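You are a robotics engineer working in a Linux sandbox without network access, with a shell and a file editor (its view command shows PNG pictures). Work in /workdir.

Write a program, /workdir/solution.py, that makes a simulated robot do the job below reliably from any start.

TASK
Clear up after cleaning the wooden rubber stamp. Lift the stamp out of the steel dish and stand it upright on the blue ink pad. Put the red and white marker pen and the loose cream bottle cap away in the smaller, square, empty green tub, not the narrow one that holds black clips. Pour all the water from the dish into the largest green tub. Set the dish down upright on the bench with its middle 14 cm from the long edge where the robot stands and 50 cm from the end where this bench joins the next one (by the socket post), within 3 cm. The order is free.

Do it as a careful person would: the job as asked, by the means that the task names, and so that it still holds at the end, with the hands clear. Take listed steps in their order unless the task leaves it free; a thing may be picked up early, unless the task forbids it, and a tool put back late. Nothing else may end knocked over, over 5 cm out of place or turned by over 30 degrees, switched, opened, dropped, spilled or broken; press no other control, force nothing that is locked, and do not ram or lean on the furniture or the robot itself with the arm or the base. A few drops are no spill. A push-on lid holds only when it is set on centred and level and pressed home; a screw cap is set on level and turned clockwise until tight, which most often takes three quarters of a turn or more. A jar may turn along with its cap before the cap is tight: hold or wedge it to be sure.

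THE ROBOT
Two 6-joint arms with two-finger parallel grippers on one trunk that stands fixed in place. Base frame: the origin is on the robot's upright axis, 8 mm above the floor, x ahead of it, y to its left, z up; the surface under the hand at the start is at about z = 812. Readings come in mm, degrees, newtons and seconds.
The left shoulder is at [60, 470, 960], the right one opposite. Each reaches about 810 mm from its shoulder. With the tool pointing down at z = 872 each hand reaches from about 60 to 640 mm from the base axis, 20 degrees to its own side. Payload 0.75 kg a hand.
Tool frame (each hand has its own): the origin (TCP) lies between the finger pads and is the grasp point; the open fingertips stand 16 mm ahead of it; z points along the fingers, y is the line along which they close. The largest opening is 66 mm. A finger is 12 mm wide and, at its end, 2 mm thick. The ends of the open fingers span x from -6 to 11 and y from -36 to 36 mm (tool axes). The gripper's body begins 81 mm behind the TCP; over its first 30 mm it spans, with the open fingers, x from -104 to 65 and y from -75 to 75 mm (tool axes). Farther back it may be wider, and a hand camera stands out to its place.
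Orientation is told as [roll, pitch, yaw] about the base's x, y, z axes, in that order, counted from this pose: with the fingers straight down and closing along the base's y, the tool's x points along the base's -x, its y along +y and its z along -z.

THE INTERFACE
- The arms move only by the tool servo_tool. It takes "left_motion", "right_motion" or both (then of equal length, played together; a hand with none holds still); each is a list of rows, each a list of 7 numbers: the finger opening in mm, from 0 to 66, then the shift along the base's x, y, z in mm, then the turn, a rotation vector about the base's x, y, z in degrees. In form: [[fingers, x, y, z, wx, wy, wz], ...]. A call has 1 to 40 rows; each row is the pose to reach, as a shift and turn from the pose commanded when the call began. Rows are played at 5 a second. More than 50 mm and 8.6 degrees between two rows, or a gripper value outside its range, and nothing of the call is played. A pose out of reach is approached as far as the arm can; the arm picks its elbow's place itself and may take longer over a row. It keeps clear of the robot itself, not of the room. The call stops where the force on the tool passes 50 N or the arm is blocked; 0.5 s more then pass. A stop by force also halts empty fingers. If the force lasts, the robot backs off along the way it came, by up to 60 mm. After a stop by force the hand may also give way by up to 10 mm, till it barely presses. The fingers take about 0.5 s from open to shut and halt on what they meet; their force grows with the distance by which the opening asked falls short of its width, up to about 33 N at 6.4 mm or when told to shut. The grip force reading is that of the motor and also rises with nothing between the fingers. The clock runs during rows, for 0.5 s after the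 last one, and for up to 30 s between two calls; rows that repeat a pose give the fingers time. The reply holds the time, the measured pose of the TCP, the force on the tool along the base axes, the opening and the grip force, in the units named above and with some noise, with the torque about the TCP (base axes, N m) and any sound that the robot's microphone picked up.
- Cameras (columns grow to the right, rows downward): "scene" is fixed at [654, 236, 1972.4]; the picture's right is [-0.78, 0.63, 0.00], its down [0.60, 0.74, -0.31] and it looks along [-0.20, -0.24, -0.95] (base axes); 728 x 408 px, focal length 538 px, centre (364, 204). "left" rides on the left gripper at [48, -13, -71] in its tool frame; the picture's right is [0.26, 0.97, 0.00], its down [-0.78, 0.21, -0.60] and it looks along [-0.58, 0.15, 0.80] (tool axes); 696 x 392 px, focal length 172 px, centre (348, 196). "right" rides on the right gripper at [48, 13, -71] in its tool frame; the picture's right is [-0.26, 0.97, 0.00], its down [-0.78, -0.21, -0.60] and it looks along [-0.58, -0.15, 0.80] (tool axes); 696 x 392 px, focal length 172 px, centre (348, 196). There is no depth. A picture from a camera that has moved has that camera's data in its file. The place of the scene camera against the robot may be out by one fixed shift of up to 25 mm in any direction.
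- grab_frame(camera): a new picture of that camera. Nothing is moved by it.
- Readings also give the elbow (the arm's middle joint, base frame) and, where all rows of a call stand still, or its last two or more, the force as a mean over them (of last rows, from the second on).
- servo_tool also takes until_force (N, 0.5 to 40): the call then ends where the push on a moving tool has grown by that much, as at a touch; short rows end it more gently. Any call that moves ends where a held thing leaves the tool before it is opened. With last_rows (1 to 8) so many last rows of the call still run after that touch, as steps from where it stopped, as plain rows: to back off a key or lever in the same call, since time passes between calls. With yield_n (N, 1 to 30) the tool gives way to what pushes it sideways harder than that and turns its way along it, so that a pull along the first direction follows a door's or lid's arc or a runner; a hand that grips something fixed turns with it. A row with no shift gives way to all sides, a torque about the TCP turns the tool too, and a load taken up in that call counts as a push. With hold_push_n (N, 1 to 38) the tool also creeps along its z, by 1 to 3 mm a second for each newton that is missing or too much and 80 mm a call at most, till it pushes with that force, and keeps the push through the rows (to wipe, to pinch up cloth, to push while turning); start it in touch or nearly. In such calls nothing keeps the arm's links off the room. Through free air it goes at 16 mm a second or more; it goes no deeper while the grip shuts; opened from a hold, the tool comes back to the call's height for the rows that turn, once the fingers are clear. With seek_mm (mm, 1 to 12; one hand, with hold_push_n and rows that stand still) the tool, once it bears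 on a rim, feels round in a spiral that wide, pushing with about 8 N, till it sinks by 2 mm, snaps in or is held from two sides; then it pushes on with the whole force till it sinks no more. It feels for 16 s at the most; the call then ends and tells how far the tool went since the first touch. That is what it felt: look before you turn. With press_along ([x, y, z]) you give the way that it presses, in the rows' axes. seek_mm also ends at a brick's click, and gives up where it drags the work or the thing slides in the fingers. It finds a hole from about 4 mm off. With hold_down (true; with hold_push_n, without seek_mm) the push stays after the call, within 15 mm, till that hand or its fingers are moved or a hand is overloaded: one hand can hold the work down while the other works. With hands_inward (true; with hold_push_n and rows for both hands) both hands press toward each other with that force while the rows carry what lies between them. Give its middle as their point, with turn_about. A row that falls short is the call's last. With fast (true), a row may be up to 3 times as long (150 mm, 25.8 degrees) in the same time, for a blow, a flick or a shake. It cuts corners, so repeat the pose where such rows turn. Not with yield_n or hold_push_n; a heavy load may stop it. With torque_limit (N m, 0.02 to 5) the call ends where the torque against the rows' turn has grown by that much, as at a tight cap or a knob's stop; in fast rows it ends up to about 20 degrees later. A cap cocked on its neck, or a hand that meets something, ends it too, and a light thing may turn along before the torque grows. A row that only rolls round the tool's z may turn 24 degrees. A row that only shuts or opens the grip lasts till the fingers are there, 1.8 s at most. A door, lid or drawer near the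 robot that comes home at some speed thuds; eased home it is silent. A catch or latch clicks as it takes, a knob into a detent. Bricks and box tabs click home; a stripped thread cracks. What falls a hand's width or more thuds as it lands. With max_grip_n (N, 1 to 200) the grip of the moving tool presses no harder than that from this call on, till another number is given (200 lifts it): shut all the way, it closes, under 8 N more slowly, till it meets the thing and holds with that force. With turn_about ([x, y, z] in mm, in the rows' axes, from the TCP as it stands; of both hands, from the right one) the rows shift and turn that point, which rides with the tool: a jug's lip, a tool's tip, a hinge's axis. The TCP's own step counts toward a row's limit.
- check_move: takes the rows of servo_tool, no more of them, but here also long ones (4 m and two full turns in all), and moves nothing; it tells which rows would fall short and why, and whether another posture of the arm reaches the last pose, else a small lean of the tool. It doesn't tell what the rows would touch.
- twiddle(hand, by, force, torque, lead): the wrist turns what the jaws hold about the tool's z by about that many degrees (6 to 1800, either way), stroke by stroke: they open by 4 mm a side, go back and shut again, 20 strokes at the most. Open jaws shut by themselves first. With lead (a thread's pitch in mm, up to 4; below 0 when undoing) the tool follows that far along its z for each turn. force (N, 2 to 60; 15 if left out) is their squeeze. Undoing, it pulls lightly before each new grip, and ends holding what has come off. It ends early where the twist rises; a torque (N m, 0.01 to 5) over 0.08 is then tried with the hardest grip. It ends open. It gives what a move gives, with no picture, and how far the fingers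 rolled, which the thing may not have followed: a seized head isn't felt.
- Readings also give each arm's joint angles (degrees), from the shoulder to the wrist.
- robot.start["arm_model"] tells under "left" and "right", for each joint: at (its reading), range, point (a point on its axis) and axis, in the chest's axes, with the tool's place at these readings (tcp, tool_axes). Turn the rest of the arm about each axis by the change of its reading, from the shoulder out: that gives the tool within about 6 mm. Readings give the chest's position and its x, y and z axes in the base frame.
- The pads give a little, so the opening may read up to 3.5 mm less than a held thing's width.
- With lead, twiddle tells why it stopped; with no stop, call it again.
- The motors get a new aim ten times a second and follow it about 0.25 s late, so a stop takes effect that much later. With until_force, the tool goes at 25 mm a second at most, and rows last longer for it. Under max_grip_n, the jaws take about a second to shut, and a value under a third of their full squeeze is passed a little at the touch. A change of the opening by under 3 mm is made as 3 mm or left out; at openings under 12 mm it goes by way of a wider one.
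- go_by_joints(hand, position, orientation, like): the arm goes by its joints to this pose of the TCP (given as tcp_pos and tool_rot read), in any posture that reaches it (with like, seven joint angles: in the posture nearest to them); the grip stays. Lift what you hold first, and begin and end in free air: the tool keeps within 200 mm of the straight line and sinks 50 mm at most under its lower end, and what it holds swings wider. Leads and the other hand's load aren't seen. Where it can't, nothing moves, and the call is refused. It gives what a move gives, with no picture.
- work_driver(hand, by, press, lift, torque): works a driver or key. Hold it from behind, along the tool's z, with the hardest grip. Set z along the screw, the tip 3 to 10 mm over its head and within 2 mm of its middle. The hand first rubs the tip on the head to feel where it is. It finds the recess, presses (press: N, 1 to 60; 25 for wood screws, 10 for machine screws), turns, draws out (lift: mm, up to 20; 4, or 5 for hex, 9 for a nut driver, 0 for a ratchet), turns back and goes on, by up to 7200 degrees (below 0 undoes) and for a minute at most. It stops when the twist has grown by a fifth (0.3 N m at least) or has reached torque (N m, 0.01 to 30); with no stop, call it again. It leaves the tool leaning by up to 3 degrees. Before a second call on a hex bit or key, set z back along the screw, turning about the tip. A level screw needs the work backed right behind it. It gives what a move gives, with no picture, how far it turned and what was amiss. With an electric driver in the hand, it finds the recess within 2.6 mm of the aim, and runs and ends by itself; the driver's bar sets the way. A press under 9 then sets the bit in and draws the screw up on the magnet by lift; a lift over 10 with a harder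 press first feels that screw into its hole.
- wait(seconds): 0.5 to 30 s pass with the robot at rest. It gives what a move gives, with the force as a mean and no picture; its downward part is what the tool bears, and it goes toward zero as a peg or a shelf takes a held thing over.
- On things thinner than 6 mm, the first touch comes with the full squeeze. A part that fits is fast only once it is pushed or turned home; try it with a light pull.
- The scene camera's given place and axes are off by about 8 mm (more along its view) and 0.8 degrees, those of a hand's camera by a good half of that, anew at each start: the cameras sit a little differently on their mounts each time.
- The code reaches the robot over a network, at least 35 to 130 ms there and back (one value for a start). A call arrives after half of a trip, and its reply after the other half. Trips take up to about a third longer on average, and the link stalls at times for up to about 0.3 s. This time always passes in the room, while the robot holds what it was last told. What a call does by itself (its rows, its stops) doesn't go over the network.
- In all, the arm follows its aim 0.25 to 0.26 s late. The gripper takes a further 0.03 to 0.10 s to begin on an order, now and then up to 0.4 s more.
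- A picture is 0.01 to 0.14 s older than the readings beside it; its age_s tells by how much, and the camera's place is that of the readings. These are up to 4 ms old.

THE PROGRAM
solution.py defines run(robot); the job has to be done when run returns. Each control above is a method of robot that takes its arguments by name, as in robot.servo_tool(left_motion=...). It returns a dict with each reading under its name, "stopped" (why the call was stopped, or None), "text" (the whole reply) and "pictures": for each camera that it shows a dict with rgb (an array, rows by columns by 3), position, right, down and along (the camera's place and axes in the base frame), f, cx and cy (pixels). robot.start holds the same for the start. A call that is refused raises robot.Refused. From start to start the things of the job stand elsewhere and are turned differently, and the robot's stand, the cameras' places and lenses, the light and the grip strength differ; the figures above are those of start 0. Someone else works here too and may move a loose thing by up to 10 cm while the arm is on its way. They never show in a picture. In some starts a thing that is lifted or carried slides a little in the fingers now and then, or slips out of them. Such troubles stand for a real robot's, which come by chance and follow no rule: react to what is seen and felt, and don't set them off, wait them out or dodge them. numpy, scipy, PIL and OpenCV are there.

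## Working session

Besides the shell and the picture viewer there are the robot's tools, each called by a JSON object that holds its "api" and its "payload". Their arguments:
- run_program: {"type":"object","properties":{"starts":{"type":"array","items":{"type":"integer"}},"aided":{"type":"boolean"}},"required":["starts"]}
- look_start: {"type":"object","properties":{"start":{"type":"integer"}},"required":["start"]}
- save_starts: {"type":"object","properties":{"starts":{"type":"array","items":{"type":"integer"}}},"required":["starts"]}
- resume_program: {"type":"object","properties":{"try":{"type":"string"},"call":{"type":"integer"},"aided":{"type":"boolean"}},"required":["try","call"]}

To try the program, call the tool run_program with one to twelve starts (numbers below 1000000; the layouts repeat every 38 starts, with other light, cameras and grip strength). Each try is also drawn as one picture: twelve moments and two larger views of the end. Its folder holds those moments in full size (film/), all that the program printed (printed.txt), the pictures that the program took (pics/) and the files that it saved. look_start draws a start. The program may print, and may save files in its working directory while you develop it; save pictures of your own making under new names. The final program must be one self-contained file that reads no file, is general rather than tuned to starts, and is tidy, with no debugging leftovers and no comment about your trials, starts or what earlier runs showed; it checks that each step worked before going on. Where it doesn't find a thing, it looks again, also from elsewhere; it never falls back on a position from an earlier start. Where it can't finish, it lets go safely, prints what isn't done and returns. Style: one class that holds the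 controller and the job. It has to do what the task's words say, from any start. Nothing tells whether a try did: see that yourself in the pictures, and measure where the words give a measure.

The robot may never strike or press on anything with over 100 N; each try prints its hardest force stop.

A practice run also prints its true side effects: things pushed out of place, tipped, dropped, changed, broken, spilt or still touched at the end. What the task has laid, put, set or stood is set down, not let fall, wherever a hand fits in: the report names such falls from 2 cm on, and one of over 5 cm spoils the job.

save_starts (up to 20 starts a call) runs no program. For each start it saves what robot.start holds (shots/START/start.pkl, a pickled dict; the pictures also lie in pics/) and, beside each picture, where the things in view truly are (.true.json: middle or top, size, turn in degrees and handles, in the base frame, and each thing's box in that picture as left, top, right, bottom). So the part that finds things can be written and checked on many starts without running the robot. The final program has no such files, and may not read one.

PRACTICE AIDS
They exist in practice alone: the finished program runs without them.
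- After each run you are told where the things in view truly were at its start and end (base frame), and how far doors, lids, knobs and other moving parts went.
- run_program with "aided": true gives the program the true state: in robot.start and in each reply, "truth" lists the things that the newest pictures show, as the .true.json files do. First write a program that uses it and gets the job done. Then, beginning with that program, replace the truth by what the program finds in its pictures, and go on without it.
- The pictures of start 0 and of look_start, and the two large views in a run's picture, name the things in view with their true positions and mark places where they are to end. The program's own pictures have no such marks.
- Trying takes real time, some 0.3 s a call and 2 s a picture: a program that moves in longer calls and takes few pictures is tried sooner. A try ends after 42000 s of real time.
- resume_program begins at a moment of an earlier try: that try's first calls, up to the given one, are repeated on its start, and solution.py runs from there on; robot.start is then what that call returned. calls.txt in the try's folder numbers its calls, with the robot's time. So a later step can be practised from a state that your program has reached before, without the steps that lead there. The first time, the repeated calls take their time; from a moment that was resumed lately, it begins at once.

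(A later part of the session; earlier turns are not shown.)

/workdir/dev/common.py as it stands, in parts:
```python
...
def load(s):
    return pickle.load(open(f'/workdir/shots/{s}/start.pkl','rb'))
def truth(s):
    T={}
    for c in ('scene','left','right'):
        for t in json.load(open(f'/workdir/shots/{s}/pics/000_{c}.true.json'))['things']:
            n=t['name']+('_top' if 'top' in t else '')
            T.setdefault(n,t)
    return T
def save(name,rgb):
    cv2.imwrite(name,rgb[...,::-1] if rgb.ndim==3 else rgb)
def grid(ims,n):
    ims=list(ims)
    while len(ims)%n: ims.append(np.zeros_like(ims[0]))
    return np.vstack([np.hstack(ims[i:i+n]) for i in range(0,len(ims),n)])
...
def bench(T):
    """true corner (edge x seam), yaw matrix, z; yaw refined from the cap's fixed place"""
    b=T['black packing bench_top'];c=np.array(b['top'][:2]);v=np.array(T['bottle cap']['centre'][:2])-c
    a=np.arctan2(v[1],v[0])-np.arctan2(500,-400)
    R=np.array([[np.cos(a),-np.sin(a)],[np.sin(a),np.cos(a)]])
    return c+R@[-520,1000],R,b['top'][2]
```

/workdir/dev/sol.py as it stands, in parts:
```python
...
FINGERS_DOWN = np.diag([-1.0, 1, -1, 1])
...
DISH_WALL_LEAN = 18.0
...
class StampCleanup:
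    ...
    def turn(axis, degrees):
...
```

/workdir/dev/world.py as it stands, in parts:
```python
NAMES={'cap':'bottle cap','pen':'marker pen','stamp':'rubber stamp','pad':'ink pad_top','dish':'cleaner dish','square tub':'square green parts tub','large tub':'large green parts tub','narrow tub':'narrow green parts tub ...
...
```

```bash
cd /workdir && cat dev/src/2motion.py dev/src/3plan.py
```

```text
    # -------------------------------------------------------------- motion

    def raised(self, hand, pose, height):
        """The pose lifted to at least this height, drawn in as far as the reach demands."""
        rise = max(height - pose[2, 3], 0)
        reach = max(601 - 0.15 * rise, 580)
        pose = self.moved(pose, [0, 0, rise])
        wrist = pose[:3, 3] - HAND * pose[:3, 2] - SHOULDER[hand]
        room = np.sqrt(max(reach ** 2 - wrist[2] ** 2, 1)) / np.hypot(*wrist[:2])
        return self.moved(pose, np.append(wrist[:2] * min(room - 1, 0), 0))

    def sweep(self, hand, start, end, level):
        """Poses from start to end within the joints' ranges, or None.

        The tool turns evenly where the wrist allows it, which keeps a load level.
        """
        fractions = np.linspace(0, 1, int(self.separation(start, end) / 10) + 2)
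        first, last = self.joints_of_pose(hand, start), self.joints_of_pose(hand, end)
        joints = first + np.outer(fractions, last - first)
        by_joints = self.pose_of_joints(hand, joints)
        swing = self.turn("z", SIDE[hand] * joints[:, 0])
        even = swing @ self.between(swing[0].T @ start, swing[-1].T @ end, fractions)
        straight = even.copy()
        straight[:, :3, 3] = self.between(start, end, fractions)[:, :3, 3]
        even[:, :3, 3] = by_joints[:, :3, 3] + HAND * (even[:, :3, 2] - by_joints[:, :3, 2])
        for poses in (straight, even):
            if self.playable(hand, poses):
                return poses
        return by_joints if not level and self.playable(hand, by_joints) else None

    def playable(self, hand, poses):
        joints = self.joints_of_pose(hand, poses)
        return self.joint_margin(joints[1:]).min() > -3.5 and np.abs(np.diff(joints, axis=0)).max() < 25

    def route(self, hand, start, goal, level):
        """The lowest way from start to goal that keeps well clear of everything."""
        opening, load = self.state[f"{hand}_opening"], self.held[hand]
        ends = np.array([start, goal])
        end_gaps = self.clearance(hand, ends, opening, load)
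        best, best_lack = None, 15
        for rise in range(0, 391, 30):
            height = ends[:, 2, 3].min() + rise
            stops = [start, self.raised(hand, start, height), self.raised(hand, goal, height), goal]
            legs = [self.sweep(hand, a, b, level) for a, b in zip(stops, stops[1:])]
            if any(leg is None for leg in legs):
                continue
            path = np.concatenate(legs)
            from_ends = np.linalg.norm(path[:, None, :3, 3] - ends[:, :3, 3], axis=2)
            wanted = np.minimum((end_gaps - 2 + 0.12 * from_ends).min(1), 28)
            lack = (wanted - self.clearance(hand, path, opening, load)).max()
            if lack < best_lack - 3 or lack <= 0:
                best, best_lack = path, lack
            if lack <= 0:
                break
        if best is None:
            raise RuntimeError(f"the {hand} hand has no clear way")
        return best

    def travel(self, hand, goal, speed=34, level=False):
        self.follow(hand, self.route(hand, self.tool_pose(hand), goal, level), speed)

    def slide(self, hand, goal, speed=14):
        self.follow(hand, self.line(self.tool_pose(hand), goal), speed)

    def settle(self, hand, goal, tolerance=2.5):
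        """Go straight to a pose in free air and correct what is left of the error."""
        for _ in range(3):
            self.slide(hand, goal)
            if np.linalg.norm(self.tool_pose(hand)[:3, 3] - goal[:3, 3]) < tolerance:
                break

    def follow(self, hand, path, speed, contact=False):
        """Play a path at speed (mm a row), easing in and out and leading each joint by its lag."""
        if not self.playable(hand, path):
            raise RuntimeError(f"a pose is out of the {hand} arm's reach")
        along = np.r_[0, np.cumsum(self.separation(path[:-1], path[1:]) + 1e-6)]
        count = int(along[-1] / speed) + 3
        pace = np.minimum(np.minimum(np.arange(count), np.arange(count)[::-1]) + 1, 3)
        places = np.interp(np.cumsum(pace) / pace.sum() * along[-1], along, np.arange(len(path)))
        indices = np.minimum(places.astype(int), len(path) - 2)
        poses = [self.between(path[i], path[i + 1], [place - i])[0] for i, place in zip(indices, places)]
        joints = self.joints_of_pose(hand, np.array([path[0]] + poses))
        falling, rising = self.lag[hand]
        aims = []
        for before, after in zip(joints, joints[1:]):
            self.slack[hand] = np.clip(self.slack[hand] + (after - before) / 0.3, 0, 1)
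            aims.append(self.pose_of_joints(hand, after - falling - self.slack[hand] * (rising - falling)))
        self.play(hand, aims)
        if not contact:
            error = self.joints_of_pose(hand, self.tool_pose(hand)) - joints[-1]
            share = np.array([1 - self.slack[hand], self.slack[hand]])
            self.lag[hand] += 0.7 * share * np.clip(error, -1.5, 1.5) * (LAG_RISING != 0)

    def play(self, hand, aims, **options):
        """Send poses as rows, split so that no row and no call is too long."""
        poses = [self.command[hand]]
        for aim in aims:
            parts = int(self.separation(poses[-1], aim) / 41) + 1
            poses.extend(self.between(poses[-1], aim, np.arange(1, parts + 1) / parts))
        poses = np.array(poses[1:])
        for batch in np.array_split(poses, (len(poses) + 39) // 40):
            offsets, rotations = self.difference(self.command[hand], batch)
            rows = np.column_stack([np.full(len(batch), self.opening[hand]), offsets, rotations])
            self.state = self.robot.servo_tool(**{f"{hand}_motion": rows.tolist()}, **options)
            self.command[hand] = batch[-1]
            if self.state["stopped"] or "out of reach" in self.state["text"]:
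                self.command[hand] = self.tool_pose(hand)
                raise RuntimeError(f"the {hand} arm stopped: {self.state['stopped'] or 'out of reach'}")

    def set_fingers(self, hand, opening, **options):
        self.opening[hand] = opening
        self.play(hand, [self.command[hand]] * 4, **options)
        return self.state[f"{hand}_opening"]

    def lower_to_touch(self, hand, goal):
        """Lower the load to where it should land, and on until something bears it."""
        for depth in (4, 9, 14, 20, 26):
            aim = self.moved(goal, [0, 0, -depth])
            self.follow(hand, self.line(self.tool_pose(hand), aim), 5, contact=True)
            if self.tool_pose(hand)[2, 3] - aim[2, 3] > 4.5:
                return
        raise RuntimeError("nothing bears the load")

    # ------------------------------------------------------------ planning

    def grasp_choices(self, name):
        """Tool poses in a thing's own frame, with what each costs."""
        around = self.turn("z", np.arange(0, 360, 10))
        either_way = self.turn("z", [0, 180])
        if name == "cap":
            grasps = self.combine(around, self.turn("y", np.arange(-55, 41, 5)), FINGERS_DOWN, self.shift(-1, 0, -6))
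        elif name == "pen":
            grasps = self.combine(self.shift(x=[0, -15, 15, -30, 30]), either_way, self.turn("x", [0, -10, 10]),
                                  self.turn("y", np.arange(-50, 41, 10)), FINGERS_DOWN, self.shift(z=-8))
        elif name == "stamp":
            grasps = self.combine(self.shift(z=KNOB_HEIGHT), around, self.turn("y", np.arange(-80, 61, 5)),
                                  FINGERS_DOWN, self.shift(x=-1))
        else:
            grasps = self.combine(around, self.shift(62.5, 0, 32), self.turn("y", DISH_WALL_LEAN), either_way,
                                  self.turn("y", np.arange(-55, 46, 10)), FINGERS_DOWN)
        cost = (180 - self.tilt(grasps)) ** 2 / 120 + 60 * np.maximum(grasps[:, 2, 0], 0)
        if name in ("cap", "pen"):
            lowest = self.apply(grasps, self.finger_points(GRIPS[name].opening))[..., 2].min(1)
            grasps[:, 2, 3] += (2.5 if name == "cap" else 0) - lowest
            cost += 0.5 * np.abs(grasps[:, 0, 3] + 8 * grasps[:, 0, 2]) + 100 * np.abs(grasps[:, 2, 1])
        return grasps, cost

    def visit_cost(self, hand, poses, name, touch):
        """Cost of coming to tool poses with open fingers from their stand-off."""
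        cost = self.awkwardness(hand, poses, GRIPS[name].opening, touch=touch)
        possible = np.isfinite(cost)
        cost[possible] += self.awkwardness(hand, self.backed_off(poses[possible], STAND_OFF), WIDE_OPEN, touch=touch)
        return cost

    def landing_cost(self, hand, name, grasps, landings):
        """For each landing (a pose of the thing) and each grasp, the cost of setting it down so."""
        now = self.things[name]
        joints = self.joints_of_pose(hand, now @ grasps)
        costs = []
        for landing in landings:
            self.things[name] = landing
            swing = np.abs(self.joints_of_pose(hand, landing @ grasps) - joints).max(1)
            costs.append(self.visit_cost(hand, landing @ grasps, name, (name, "bench"))
                         + np.where(swing < 170, 0.1 * swing, np.inf))
        self.things[name] = now
        return np.array(costs)

    def plan_grasp(self, hand, name, landings=None, pour=False):
        """The best grasp (thing's frame) that also serves for what follows, or None."""
        grasps, cost = self.grasp_choices(name)
        cost += self.visit_cost(hand, self.things[name] @ grasps, name, (name, "bench"))
        grasps, cost = grasps[np.isfinite(cost)], cost[np.isfinite(cost)]
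        if landings is not None and len(grasps):
            cost += self.landing_cost(hand, name, grasps, landings).min(0)
        best, best_cost = None, np.inf
        for index in np.argsort(cost)[:12]:
            if cost[index] >= best_cost:
                break
            if pour:
                cost[index] += self.plan_pour(hand, SimpleNamespace(name=name, in_hand=np.linalg.inv(grasps[index])))[1]
            if cost[index] < best_cost:
                best, best_cost = grasps[index], cost[index]
        return best

    def plan_pour(self, hand, load):
        """Tool poses that tip the dish over a lip held above the large tub's middle, and their cost."""
        tub = self.things["large tub"]
        rim_height = self.bench_height + BODIES["large tub"][3]
        grasp = np.linalg.inv(load.in_hand)
        grip_side = np.degrees(np.arctan2(grasp[1, 3], grasp[0, 3]))
        tips = np.arange(0, POUR_ANGLE + 1, 9)
        lips = np.arange(80, 281, 20)
        from_lip = self.shift(-BODIES["dish"][0], 0, -BODIES["dish"][3]) @ self.turn("z", -grip_side - lips) @ grasp
        paths = (self.turn("z", np.arange(0, 360, 15))[:, None, None] @ self.shift(x=-12)
                 @ self.turn("y", tips) @ from_lip[:, None]).reshape(-1, len(tips), 4, 4)
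        points = np.vstack([self.apply(load.in_hand, self.body_points("dish"))]
                           + [self.lattice(block, 500) for block in HAND_BLOCKS])
        lift = 28 - self.apply(paths, points)[..., 2].min(-1)
        paths = self.shift(tub[0, 3], tub[1, 3], rim_height + lift) @ paths
        joints = self.joints_of_pose(hand, paths)
        margin = self.joint_margin(joints).min(1)
        stride = np.abs(np.diff(joints, axis=1)).max((1, 2))
        approach = np.abs(joints[:, 0] - self.joints_of_pose(hand, self.things["dish"] @ grasp)).max(1)
        cost = np.maximum(25 - margin, 0) ** 2 / 10 + 0.4 * lift[:, 3:].mean(1) + stride + 0.15 * approach
        cost[(margin < 0) | (stride > 24)] = np.inf
        return paths[cost.argmin()], cost.min()

    def plan_release(self, hand):
        """Tool poses above and in the square tub, with the load as low as the hand allows."""
        load, tub = self.held[hand], self.things["square tub"]
        length, width, _, height, _, wall = BODIES["square tub"]
        outward = tub[:2, 3] - SHOULDER[hand][:2]
        middle = load.in_hand @ self.shift(z=BODIES[load.name][3] / 2)
        poses = self.combine(
            self.shift(tub[0, 3], tub[1, 3], self.bench_height + height),
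            self.turn("z", np.degrees(np.arctan2(outward[1], outward[0]))), self.shift(x=[-36, -18, 0, 18]),
            self.shift(z=np.arange(-45, 61, 15)), self.turn("z", [-20, 0, 20]),
            self.turn("y", np.arange(-88, 1, 8)), FINGERS_DOWN, self.turn("z", np.arange(-150, 151, 30)),
            self.shift(*-middle[:3, 3]))
        in_tub = self.apply(np.linalg.inv(tub) @ poses @ load.in_hand, self.body_points(load.name))
        room = ([length - wall, width - wall] - np.abs(in_tub[..., :2])).min((1, 2))
        fits = room > 8
        poses = poses[fits]
        cost = (self.awkwardness(hand, poses, GRIPS[load.name].release, load)
                + 0.4 * in_tub[fits, :, 2].mean(1) + np.maximum(40 - room[fits], 0) ** 2 / 15)
        for index in np.argsort(cost)[:min(np.isfinite(cost).sum(), 60)]:
            depth = height - in_tub[fits][index, :, 2].min()
            above = self.raised(hand, poses[index], poses[index, 2, 3] + max(depth + 35, 20))
            way = self.line(above, poses[index])
            if self.playable(hand, way[::-1]) and self.clearance(hand, way, GRIPS[load.name].release, load).min() > 5:
                return above, poses[index]
        raise RuntimeError("the square tub is out of reach")
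```

```bash
cd /workdir && cat dev/src/5job.py dev/aided.py dev/world.py dev/build.py dev/common.py
```

```text
    # ------------------------------------------------------------ handling

    def take(self, hand, name, plan):
        """Go to a thing, correct the approach by the hand's camera, and grip it."""
        grip = GRIPS[name]
        for _ in range(4):
            grasp, expected = plan(), self.things[name]
            if grasp is None:
                raise RuntimeError(f"the {name} is out of reach")
            self.opening[hand] = WIDE_OPEN
            self.travel(hand, self.backed_off(expected @ grasp, STAND_OFF))
            self.survey()
            seen = self.look(hand, name, expected)
            if self.separation(seen, expected) > 45:
                continue
            self.settle(hand, self.backed_off(seen @ grasp, 28), 4)
            closer = self.look(hand, name, seen)
            if self.ground_distance(closer, seen) < 12:
                break
        else:
            raise RuntimeError(f"the {name} does not stay where it is seen")
        self.opening[hand] = grip.opening
        self.follow(hand, self.line(self.tool_pose(hand), closer @ grasp), 10, contact=True)
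        self.note('at grasp', hand, closer @ grasp)
        self.set_fingers(hand, 0, max_grip_n=grip.force)
        self.held[hand] = SimpleNamespace(name=name, in_hand=np.linalg.inv(self.tool_pose(hand)) @ closer)
        self.check_hold(hand)

    def check_hold(self, hand):
        name = self.held[hand].name
        low, high = GRIPS[name].width
        if not low < self.state[f"{hand}_opening"] < high:
            raise RuntimeError(f"the {name} is not held")

    def lift(self, hand, rise, speed=14):
        pose = self.tool_pose(hand)
        self.slide(hand, self.raised(hand, pose, pose[2, 3] + rise), speed)
        self.check_hold(hand)
        self.look_at_load(hand)

    def let_go(self, hand):
        load = self.held[hand]
        self.things[load.name] = self.tool_pose(hand) @ load.in_hand
        self.set_fingers(hand, GRIPS[load.name].release)
        self.held[hand] = None

    def best_landing(self, hand, landings):
        load = self.held[hand]
        self.things[load.name] = self.tool_pose(hand) @ load.in_hand
        costs = self.landing_cost(hand, load.name, np.linalg.inv(load.in_hand)[None], landings)[:, 0]
        if not np.isfinite(costs).any():
            raise RuntimeError(f"the place for the {load.name} is out of reach")
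        return landings[costs.argmin()]

    def set_down(self, hand, landing):
        goal = landing @ np.linalg.inv(self.held[hand].in_hand)
        self.settle(hand, self.moved(goal, [0, 0, 14]))
        self.lower_to_touch(hand, goal)
        self.note('at touch', hand, goal)
        self.let_go(hand)
        self.slide(hand, self.backed_off(self.tool_pose(hand), STAND_OFF))

    # ----------------------------------------------------------------- job

    def stow(self, name):
        hand = "right"
        self.take(hand, name, lambda: self.plan_grasp(hand, name))
        self.lift(hand, 25)
        self.survey()
        above, inside = self.plan_release(hand)
        self.travel(hand, above, 26)
        self.survey()
        self.look(hand, "square tub", self.things["square tub"])
        self.slide(hand, inside)
        self.check_hold(hand)
        self.let_go(hand)
        del self.things[name]
        self.slide(hand, above)
        self.look(hand, "square tub", self.things["square tub"])

    def ink_stamp(self):
        hand = "right"

        def landings():
            return self.things["pad"] @ self.shift(z=PAD_HEIGHT) @ self.turn("z", [0, 180])

        self.take(hand, "stamp", lambda: self.plan_grasp(hand, "stamp", landings()))
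        self.lift(hand, 60)
        self.survey()
        landing = self.best_landing(hand, landings())
        self.travel(hand, self.moved(landing, [0, 0, 35]) @ np.linalg.inv(self.held[hand].in_hand), 24, True)
        self.survey()
        self.look(hand, "pad", self.things["pad"])
        self.look_at_load(hand)
        self.set_down(hand, self.best_landing(hand, landings()))
        self.look(hand, "stamp", self.things["stamp"])

    def empty_dish(self):
        hand = "left"
        landings = self.corner @ self.shift(DISH_FROM_EDGE, -DISH_FROM_SEAM) @ self.turn("z", np.arange(0, 360, 15))
        self.take(hand, "dish", lambda: self.plan_grasp(hand, "dish", landings, True))
        self.lift(hand, 25, 8)
        self.survey()
        path, _ = self.plan_pour(hand, self.held[hand])
        self.travel(hand, path[0], 16, True)
        self.survey()
        self.look_at_load(hand)
        self.follow(hand, path, 14)
        self.state = self.robot.wait(seconds=2)
        self.look_at_load(hand)
        self.follow(hand, path[::-1], 32)
        landing = self.best_landing(hand, landings)
        self.travel(hand, self.moved(landing, [0, 0, 35]) @ np.linalg.inv(self.held[hand].in_hand), 26, True)
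        self.look_at_load(hand)
        self.set_down(hand, landing)
        self.look(hand, "dish", self.things["dish"])
import pickle, traceback
np.set_printoptions(suppress=True,linewidth=200)
class Spy:
    def __init__(s,robot):
        s.r=robot;s.start=robot.start;s.Refused=robot.Refused;s.T={};s.J=None;s.log=[];s.tag='';s.moves=[];s.see(robot.start,'start')
    def see(s,r,k):
        for t in r.get('truth') or []:
            n=t['name']+('_top' if 'top' in t else '');o=s.T.get(n);s.T[n]=t
            c=lambda t:np.array(t.get('centre',t.get('top')))
            if o and n in NAMES.values() and np.linalg.norm(c(o)-c(t))>6 and not any(l and NAMES[l.name]==n for l in s.J.held.values()):
                print('   MOVED',n,c(o),'->',c(t),t.get('tilt'),'t',s.J.state['clock'])
        if r.get('stopped') or r.get('heard'): print('   ',k,r.get('clock'),'STOP',r.get('stopped'),'heard',r.get('heard'))
    def __getattr__(s,k):
        def f(**a):
            r=getattr(s.r,k)(**a);s.see(r,k)
            if k=='grab_frame':
                p=dict(r['pictures'][a['camera']]);p['rgb']=cv2.imencode('.png',p['rgb'])[1].tobytes();J=s.J
                s.log.append(dict(cam=a['camera'],pic=p,tag=s.tag,T=dict(s.T),state={k:v for k,v in J.state.items() if k not in('pictures','truth')},held={h:l and dict(vars(l)) for h,l in J.held.items()},things=dict(J.things)))
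            return r
        return f
class Aided(StampCleanup):
    def grab(s,c,tag):
        s.robot.tag=tag;s.robot.grab_frame(camera=c)
    def note(s,what,h,goal):
        d,w=s.difference(goal,s.tool_pose(h));print('  ',s.state['clock'],what,d.round(1),w.round(1),s.lag[h][:,[0,1,2,4]].round(1).tolist())
    def survey(s):
        s.grab('scene','survey')
        for n in NAMES:
            p=true_pose(s,s.robot.T,n)
            if p is not None and n not in s.gone: s.things[n]=p
    def look(s,h,n,g):
        s.grab(h,'look '+n);s.things[n]=true_pose(s,s.robot.T,n);return s.things[n]
    def look_at_load(s,h):
        s.grab(h,'load '+s.held[h].name);t=s.robot.T[NAMES[s.held[h].name]];P=s.tool_pose(h)@s.held[h].in_hand@s.shift(z=t['size'][2]/2)
        print('  ',s.state['clock'],'load',s.held[h].name,s.state[h+'_opening'],s.state[h+'_grasp_force'],(t['centre']-P[:3,3]).round(),'tilt',t['tilt'],s.tilt(P).round())
def run(robot):
    spy=Spy(robot);J=spy.J=Aided(spy);J.gone=set()
    try:
        T=spy.T;b=T['black packing bench_top'];c=np.array(b['top']);v=np.array(T['bottle cap']['centre'])-c
        J.bench_height=c[2];J.corner=J.shift(*c)@J.turn('z',np.degrees(np.arctan2(v[1],v[0])-np.arctan2(500,-400)))@J.shift(-520,1000)
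        J.survey()
        for h in SIDE:
            y=SHOULDER[h][1]
            J.grab(h,'start')
            J.travel(h,J.shift(480,y,1290)@J.turn('y',-75)@FINGERS_DOWN,40);J.grab(h,'fingers')
            J.travel(h,J.shift(400,y*.62,1190)@J.turn('y',-15)@FINGERS_DOWN,40);J.grab(h,'overview')
            if h=='left':
                J.travel(h,J.shift(350,y,1150)@J.turn('y',-8)@FINGERS_DOWN,40);J.grab(h,'seam')
                J.travel(h,J.home[h],40)
        for f in (lambda:(J.stow('pen'),J.gone.add('pen')),lambda:(J.stow('cap'),J.gone.add('cap')),J.ink_stamp,lambda:J.travel('right',J.home['right']),J.empty_dish,lambda:J.travel('left',J.home['left'])):
            for k in range(2):
                try: J.survey();f();break
                except RuntimeError as e:
                    print('TROUBLE',J.state['clock'],e,J.state['text'][-400:].replace('\n','; '))
                    for h in SIDE:
                        if J.held[h]:
                            print(J.tool_pose(h)[:3,3],J.state[h+'_opening']);J.held[h]=None;J.grab(h,'lost');J.set_fingers(h,50);print(J.tool_pose(h)[:3,3])
        J.survey();print('dish error',(J.things['dish']-J.corner@J.shift(140,-500))[:3,3].round())
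    except Exception: traceback.print_exc()
    pickle.dump(spy.log,open('log.pkl','wb'))
NAMES={'cap':'bottle cap','pen':'marker pen','stamp':'rubber stamp','pad':'ink pad_top','dish':'cleaner dish','square tub':'square green parts tub','large tub':'large green parts tub','narrow tub':'narrow green parts tub'}
def true_pose(J,T,n):
    t=T.get(NAMES[n])
    if t is None: return None
    if 'top' in t: p=np.array(t['top'])-[0,0,14]
    else: p=np.array(t['centre'])-[0,0,t['size'][2]/2]
    return J.shift(*p)@J.turn('z',t['yaw'])
import glob,sys
src=''.join(open(f).read() for f in sorted(glob.glob('/workdir/dev/src/*.py')))
open('/workdir/dev/sol.py','w').write(src)
if len(sys.argv)>1:
    open('/workdir/solution.py','w').write(src+''.join('\n\n'+open('/workdir/dev/'+a).read() for a in sys.argv[1:] if a!='final'))
import pickle, json, numpy as np, cv2, glob
def load(s):
    return pickle.load(open(f'/workdir/shots/{s}/start.pkl','rb'))
def truth(s):
    T={}
    for c in ('scene','left','right'):
        for t in json.load(open(f'/workdir/shots/{s}/pics/000_{c}.true.json'))['things']:
            n=t['name']+('_top' if 'top' in t else '')
            T.setdefault(n,t)
    return T
def save(name,rgb):
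    cv2.imwrite(name,rgb[...,::-1] if rgb.ndim==3 else rgb)
def grid(ims,n):
    ims=list(ims)
    while len(ims)%n: ims.append(np.zeros_like(ims[0]))
    return np.vstack([np.hstack(ims[i:i+n]) for i in range(0,len(ims),n)])
def proj(c,P):
    d=np.asarray(P,float)-np.array(c['position'])
    z=d@np.array(c['along'])
    return np.stack([c['cx']+c['f']*(d@np.array(c['right']))/z,c['cy']+c['f']*(d@np.array(c['down']))/z],-1)
def back(c,uv,z):
    uv=np.asarray(uv,float)
    r=np.array(c['along'])+((uv[...,0:1]-c['cx'])*np.array(c['right'])+(uv[...,1:2]-c['cy'])*np.array(c['down']))/c['f']
    p=np.array(c['position'])
    return p+r*((z-p[2])/r[...,2:3])
def bench(T):
    """true corner (edge x seam), yaw matrix, z; yaw refined from the cap's fixed place"""
    b=T['black packing bench_top'];c=np.array(b['top'][:2]);v=np.array(T['bottle cap']['centre'][:2])-c
    a=np.arctan2(v[1],v[0])-np.arctan2(500,-400)
    R=np.array([[np.cos(a),-np.sin(a)],[np.sin(a),np.cos(a)]])
    return c+R@[-520,1000],R,b['top'][2]
```

View /workdir/start0/pics/000_scene.png

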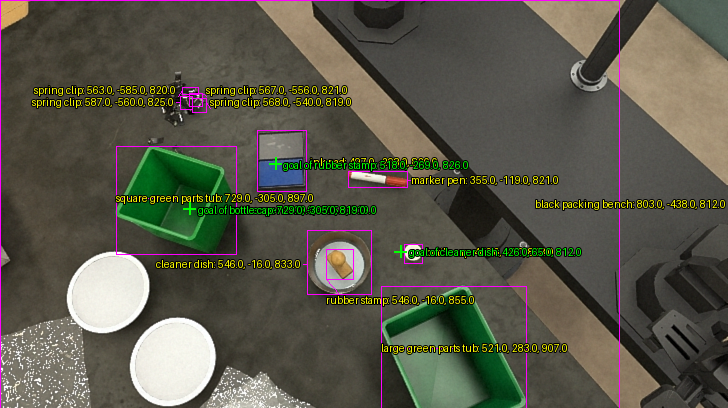

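```bash
cd /workdir && ls runs/008_start2 runs/008_start2/film && cat runs/008_start2/printed.txt | cut -c1-260 && python3 -c "
import sys;sys.path.insert(0,'dev')
from common import *
for k,v in truth(0).items(): print(k,{a:b for a,b in v.items() if a not in ('name',)})
"
```

```text
runs/008_start2:
calls.txt
film
film.png
log.pkl
pics
printed.txt
solution.py

runs/008_start2/film:
00_0s.png
01_13s.png
02_27s.png
03_44s.png
04_53s.png
05_73s.png
06_86s.png
07_102s.png
08_111s.png
09_127s.png
10_139s.png
11_146s.png
   24.0 at grasp [ 0.8 -2.  -0.6] [-0.6 -0.1 -0.2] [[0.3, 1.5, 1.8, -0.3], [0.2, -0.5, 0.7, -0.8]]
   27.0 load pen 15.6 31.4 [ 1. -4. -0.] tilt 13 1.0
    servo_tool 42.0 STOP None heard thud
   58.9 at grasp [1.4 0.7 2. ] [ 0.7 -0.3  0.2] [[0.1, 3.0, 1.8, 0.2], [-0.0, -0.0, 0.2, -0.8]]
   62.5 load cap 35.2 17.6 [ 4. -1.  0.] tilt 1 1.0
    servo_tool 77.2 STOP None heard thud
   92.1 at grasp [-0.2 -1.1 -1.6] [0.1 0.3 0.2] [[0.2, 3.5, 2.1, 0.2], [0.0, -0.3, 0.2, -1.2]]
   95.9 load stamp 28.2 30.8 [ 2. -2.  3.] tilt 1 1.0
   101.8 load stamp 28.2 31.1 [ 2. -0.  2.] tilt 0 1.0
   106.7 at touch [ 2.4  0.2 -1.8] [ 1.  -0.5 -0.5] [[-0.0, 2.6, 2.6, 0.7], [-0.2, -0.2, 0.1, -1.6]]
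   123.0 at grasp [ 1.9 -0.6 23.9] [-1.3 -1.8  0.2] [[0.0, 0.8, 2.0, -0.3], [-0.1, -0.4, -0.2, -0.9]]
   MOVED cleaner dish [555.  45. 834.] -> [540.  51. 870.] 60 t 123.0
TROUBLE 124.6 the dish is not held : [-9.3, -0.9, -13.0]; right_mean force: [-9.46, -0.42, -12.99]; right_moment: [0.1, -0.45, 0.03]; right_opening: 50.2; right_grasp_force: 0.1; right_joint angles: [0.1, -19.4, 0.0, 89.7, 0.2, 109.2, -0.4]; right_elbow: [17.0
[499.7  92.6 837.4] 0.0
[499.7  92.4 836.9]
   MOVED cleaner dish [535.  52. 871.] -> [576.  19. 834.] 0 t 126.9
   MOVED cleaner dish [576.  19. 834.] -> [585.  12. 834.] 0 t 135.4
   137.1 at grasp [ 5.2 -4.  22.8] [-1.5 -2.5 -0.1] [[0.3, 1.4, 1.6, -0.2], [0.0, -0.3, 0.9, -1.2]]
   MOVED cleaner dish [585.  12. 834.] -> [603.  17. 834.] 0 t 137.1
TROUBLE 138.7 the dish is not held  [-8.3, -1.1, -12.9]; right_mean force: [-9.48, -0.31, -12.85]; right_moment: [0.08, -0.43, 0.04]; right_opening: 50.2; right_grasp_force: 0.1; right_joint angles: [0.1, -19.4, 0.0, 89.7, 0.2, 109.2, -0.4]; right_elbow: [17.0
[522.8  43.6 848.6] 0.0
[522.5  43.3 848.5]
dish error [ 172. -111.    0.]
rubber stamp {'centre': [546.0, -16.0, 855.0], 'size': [62.0, 32.0, 78.0], 'yaw': 90.0, 'tilt': 0, 'foot_top_z': [816.0, 894.0], 'handles': [[546.0, -16.0, 877.0]], 'box': [326, 249, 353, 279]}
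ink pad_top {'top': [518.0, -269.0, 826.0], 'size': [96.0, 58.0], 'yaw': 145.0}
marker pen {'centre': [355.0, -119.0, 821.0], 'size': [135.0, 20.0, 18.0], 'yaw': 131.0, 'tilt': 0, 'foot_top_z': [812.0, 830.0], 'box': [348, 171, 407, 187]}
square green parts tub {'centre': [729.0, -305.0, 897.0], 'size': [160.0, 150.0, 170.0], 'yaw': 123.0, 'tilt': 0, 'foot_top_z': [812.0, 982.0], 'box': [116, 146, 236, 254]}
bottle cap {'centre': [406.0, 65.0, 823.0], 'size': [37.0, 37.0, 22.0], 'yaw': 90.0, 'tilt': 0, 'foot_top_z': [812.0, 834.0], 'box': [404, 244, 422, 263]}
cleaner dish {'centre': [546.0, -16.0, 833.0], 'size': [136.0, 133.0, 43.0], 'yaw': 90.0, 'tilt': 0, 'foot_top_z': [812.0, 855.0], 'box': [307, 230, 371, 294]}
large green parts tub {'centre': [521.0, 283.0, 907.0], 'size': [225.0, 165.0, 190.0], 'yaw': -105.0, 'tilt': 0, 'foot_top_z': [812.0, 1002.0], 'box': [381, 286, 526, 408]}
black packing bench_top {'top': [803.0, -438.0, 812.0], 'size': [1960.0, 1000.0], 'yaw': 90.0, 'box': [0, 0, 619, 408]}
spring clip {'centre': [568.0, -540.0, 819.0], 'size': [36.0, 14.0, 9.0], 'yaw': 27.0, 'tilt': 19, 'foot_top_z': [812.0, 827.0], 'box': [192, 98, 206, 112]}
ink pad {'centre': [497.0, -298.0, 820.0], 'size': [110.0, 144.0, 16.0], 'yaw': 145.0, 'tilt': 0, 'foot_top_z': [812.0, 828.0], 'box': [257, 130, 306, 191]}
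```

```bash
cd /workdir && cat >> dev/common.py <<'E'
def log(run):
    L=pickle.load(open(f'/workdir/runs/{run}/log.pkl','rb'))
    for e in L:
        e['pic']['rgb']=cv2.imdecode(np.frombuffer(e['pic']['rgb'],np.uint8),1)
    return L
def label(im,t,y=14):
    im=np.ascontiguousarray(im).copy();cv2.putText(im,t,(4,y),0,.5,(255,255,0),1);return im
E
python3 -c "
import sys;sys.path.insert(0,'dev')
from common import *
L=log('008_start2')
for i,e in enumerate(L): print(i,e['cam'],e['tag'],e['state']['clock'],e['pic']['rgb'].shape,round(e['pic']['f']))
ims=[label(e['pic']['rgb'],f\"{i} {e['cam']} {e['tag']}\") for i,e in enumerate(L) if e['cam']!='scene']
save('tmp/a.png',grid(ims[:8],2));save('tmp/b.png',grid(ims[-6:],2))
"
```

```text
0 scene survey 0.0 (408, 728, 3) 479
1 left start 0.0 (392, 696, 3) 172
2 left fingers 3.2 (392, 696, 3) 172
3 left overview 6.1 (392, 696, 3) 172
4 left seam 8.3 (392, 696, 3) 172
5 right start 9.8 (392, 696, 3) 172
6 right fingers 13.0 (392, 696, 3) 172
7 right overview 15.7 (392, 696, 3) 172
8 scene survey 15.7 (408, 728, 3) 479
9 scene survey 19.2 (408, 728, 3) 479
10 right look pen 19.2 (392, 696, 3) 172
11 right look pen 22.2 (392, 696, 3) 172
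12 right load pen 27.0 (392, 696, 3) 172
13 scene survey 27.0 (408, 728, 3) 479
14 scene survey 37.7 (408, 728, 3) 479
15 right look square tub 37.7 (392, 696, 3) 172
16 right look square tub 44.4 (392, 696, 3) 172
17 scene survey 44.4 (408, 728, 3) 479
18 scene survey 52.8 (408, 728, 3) 479
19 right look cap 52.8 (392, 696, 3) 172
20 right look cap 57.1 (392, 696, 3) 172
21 right load cap 62.5 (392, 696, 3) 172
22 scene survey 62.5 (408, 728, 3) 479
23 scene survey 72.9 (408, 728, 3) 479
24 right look square tub 72.9 (392, 696, 3) 172
25 right look square tub 79.0 (392, 696, 3) 172
26 scene survey 79.0 (408, 728, 3) 479
27 scene survey 86.1 (408, 728, 3) 479
28 right look stamp 86.1 (392, 696, 3) 172
29 right look stamp 90.3 (392, 696, 3) 172
30 right load stamp 95.9 (392, 696, 3) 172
31 scene survey 95.9 (408, 728, 3) 479
32 scene survey 101.8 (408, 728, 3) 479
33 right look pad 101.8 (392, 696, 3) 172
34 right load stamp 101.8 (392, 696, 3) 172
35 right look stamp 111.2 (392, 696, 3) 172
36 scene survey 111.2 (408, 728, 3) 479
37 scene survey 115.0 (408, 728, 3) 479
38 scene survey 119.4 (408, 728, 3) 479
39 left look dish 119.4 (392, 696, 3) 172
40 left look dish 121.3 (392, 696, 3) 172
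41 left lost 124.6 (392, 696, 3) 172
42 scene survey 126.9 (408, 728, 3) 479
43 scene survey 129.2 (408, 728, 3) 479
44 left look dish 129.2 (392, 696, 3) 172
45 scene survey 131.2 (408, 728, 3) 479
46 left look dish 131.2 (392, 696, 3) 172
47 left look dish 135.4 (392, 696, 3) 172
48 left lost 138.7 (392, 696, 3) 172
49 scene survey 141.5 (408, 728, 3) 479
50 scene survey 146.0 (408, 728, 3) 479
```

View /workdir/tmp/b.png

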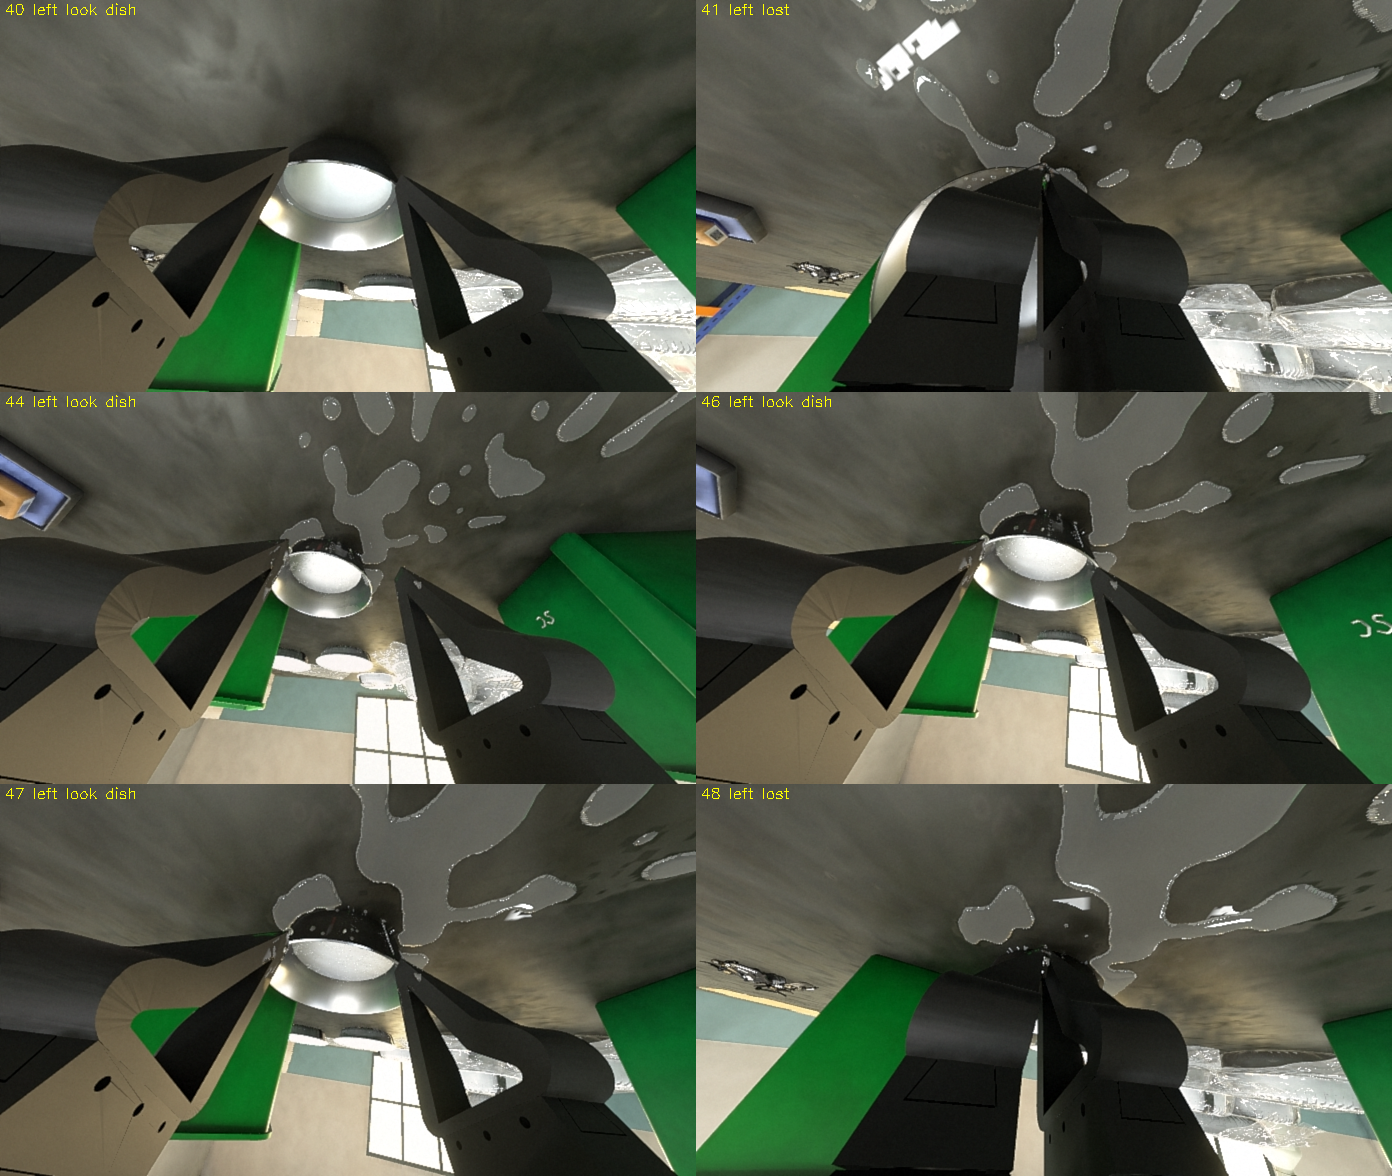

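View /workdir/tmp/a.png

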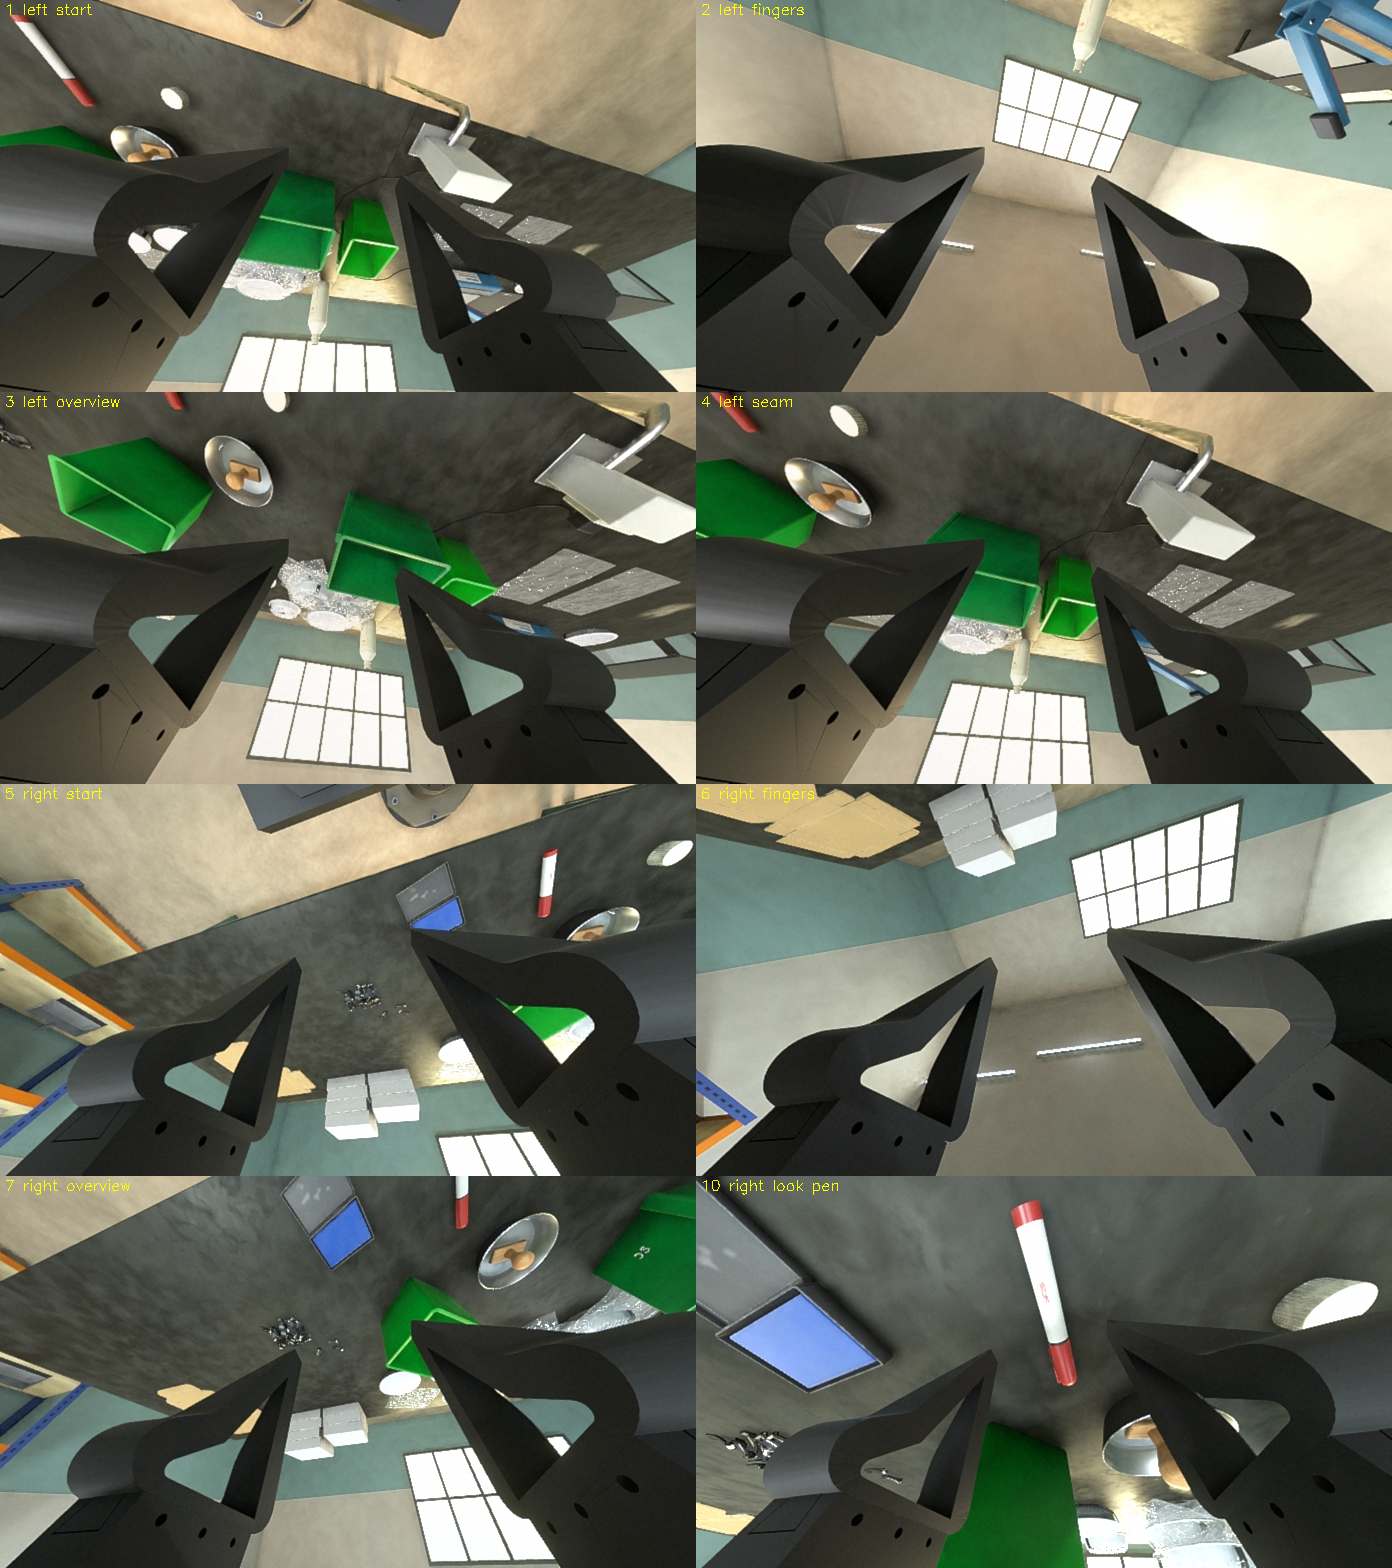

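```bash
cd /workdir && python3 - <<'E'
import re
p='dev/src/3plan.py';s=open(p).read()
s=s.replace('''self.turn("y", DISH_WALL_LEAN), either_way,
                                  self.turn("y", np.arange(-55, 46, 10)), FINGERS_DOWN)''','''self.turn("y", DISH_WALL_LEAN),
                                  self.turn("z", [-90, 90]), self.turn("y", np.arange(-55, 46, 10)), FINGERS_DOWN)''')
open(p,'w').write(s)
E
python3 dev/build.py && cat dev/plantest.py && time python3 dev/plantest.py 2>&1 | cut -c1-200
```

```text
from common import *
from sol import *
import time
exec(open('world.py').read())
np.set_printoptions(linewidth=200,suppress=True)
def setup(s):
    J=StampCleanup(SimpleNamespace(start=load(s)));T=truth(s)
    o,R,z=bench(T);J.bench_height=z
    for n in NAMES:
        p=true_pose(J,T,n)
        if p is not None: J.things[n]=p
    J.corner=J.shift(*o,z)@J.turn('z',np.degrees(np.arctan2(R[1,0],R[0,0])))
    return J
def desc(J,h,P,n):
    return f"t{180-J.tilt(P):.0f}{'c' if P[2,0]<=0.01 else 'B'} m{J.joint_margin(J.joints_of_pose(h,P)):.0f} c{J.clearance(h,P[None],GRIPS[n].opening,touch=(n,'bench'))[0]:.0f}"
def rt(J,h,a,b,level=False):
    try: return f"^{J.route(h,a,b,level)[:,2,3].max()-max(a[2,3],b[2,3]):.0f}"
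    except RuntimeError: return '^FAIL'
if __name__=='__main__':
  for s in range(38):
    J=setup(s);out=[];t0=time.time();h='right';cur=J.home[h]
    for n in('pen','cap'):
        g=J.plan_grasp(h,n)
        if g is None: out.append(n+' NONE');J.things.pop(n);continue
        P=J.things[n]@g;o=n+' '+rt(J,h,cur,J.backed_off(P,60))+desc(J,h,P,n)
        J.held[h]=SimpleNamespace(name=n,in_hand=np.linalg.inv(g))
        a,b=J.plan_release(h);o+=' '+rt(J,h,J.backed_off(P,30),a)+f" z{b[2,3]-J.bench_height-170:.0f}";cur=a
        J.held[h]=None;J.things.pop(n);out.append(o)
    L=J.things['pad']@J.shift(z=14)@J.turn('z',[0,180])
    g=J.plan_grasp(h,'stamp',L)
    if g is None: out.append('stamp NONE')
    else:
        P=J.things['stamp']@g;Q=L[J.landing_cost(h,'stamp',g[None],L).argmin()]@g;o='st '+rt(J,h,cur,J.backed_off(P,60))
        J.held[h]=SimpleNamespace(name='stamp',in_hand=np.linalg.inv(g))
        out.append(o+desc(J,h,P,'stamp')+rt(J,h,J.raised(h,P,P[2,3]+60),J.moved(Q,[0,0,30]),True)+' '+desc(J,h,Q,'stamp'))
    J.things['stamp']=L[0];h='left'
    L=J.corner@J.shift(140,-500)@J.turn('z',np.arange(0,360,15))
    g=J.plan_grasp(h,'dish',L,True)
    if g is None: out.append('dish NONE')
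    else:
        P=J.things['dish']@g;Q=L[J.landing_cost(h,'dish',g[None],L).argmin()]@g;o='di '+rt(J,h,J.home[h],J.backed_off(P,60))
        J.held[h]=SimpleNamespace(name='dish',in_hand=np.linalg.inv(g));path,c=J.plan_pour(h,J.held[h])
        out.append(o+desc(J,h,P,'dish')+rt(J,h,J.raised(h,P,P[2,3]+25),path[0],True)+f' pour{c:.0f}'+rt(J,h,path[0],J.moved(Q,[0,0,30]),True)+' '+desc(J,h,Q,'dish'))
    print(s,' | '.join(out),f'{time.time()-t0:.0f}s')
Traceback (most recent call last):
  File "/workdir/dev/plantest.py", line 4, in <module>
    exec(open('world.py').read())
         ~~~~^^^^^^^^^^^^
FileNotFoundError: [Errno 2] No such file or directory: 'world.py'
real	0m0.409s
user	0m0.483s
sys	0m0.064s
```

```bash
cd /workdir && python3 -c "
import sys;sys.path.insert(0,'dev')
from common import *
from world import NAMES
np.set_printoptions(suppress=True,linewidth=200)
for n,N in NAMES.items():
    A=[];S=set()
    for s in range(38):
        T=truth(s);t=T.get(N)
        if not t: continue
        c,R,z=bench(T);p=np.array(t.get('centre',t.get('top')))
        A.append([*p[:2],*((p[:2]-c)@R),t.get('tilt',0)]);S.add(tuple(t['size']))
    A=np.array(A);print(n,len(A),A.min(0).round(),A.max(0).round(),S if len(S)<4 else len(S))
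C=np.array([[*bench(truth(s))[0]] for s in range(38)]);print(C.min(0),C.max(0))
"
```

```text
cap 38 [ 342.  -20.  119. -501.    0.] [ 456.  147.  121. -499.    0.] {(37.0, 37.0, 22.0)}
pen 38 [ 291. -181.   25. -767.    0.] [ 462.  122.  194. -500.    0.] {(135.0, 20.0, 18.0)}
stamp 38 [ 484.  -85.  259. -581.    0.] [ 604.   61.  261. -579.    0.] {(62.0, 32.0, 78.0)}
pad 38 [ 280. -426.   43. -978.    0.] [ 544. -177.  240. -764.    0.] {(96.0, 58.0)}
dish 38 [ 484.  -85.  259. -581.    0.] [ 604.   61.  261. -579.    0.] {(136.0, 133.0, 43.0)}
square tub 38 [ 533. -359.  295. -905.    0.] [ 760. -124.  445. -751.    0.] {(160.0, 150.0, 170.0)}
large tub 38 [ 471.  190.  196. -367.    0.] [ 636.  392.  339. -226.    0.] {(225.0, 165.0, 190.0)}
narrow tub 15 [564. 481. 359. -22.   0.] [645. 625. 361. -20.   0.] {(125.0, 165.0, 170.0)}
[204.35436636 463.90289346] [371.52558243 656.60428864]
```

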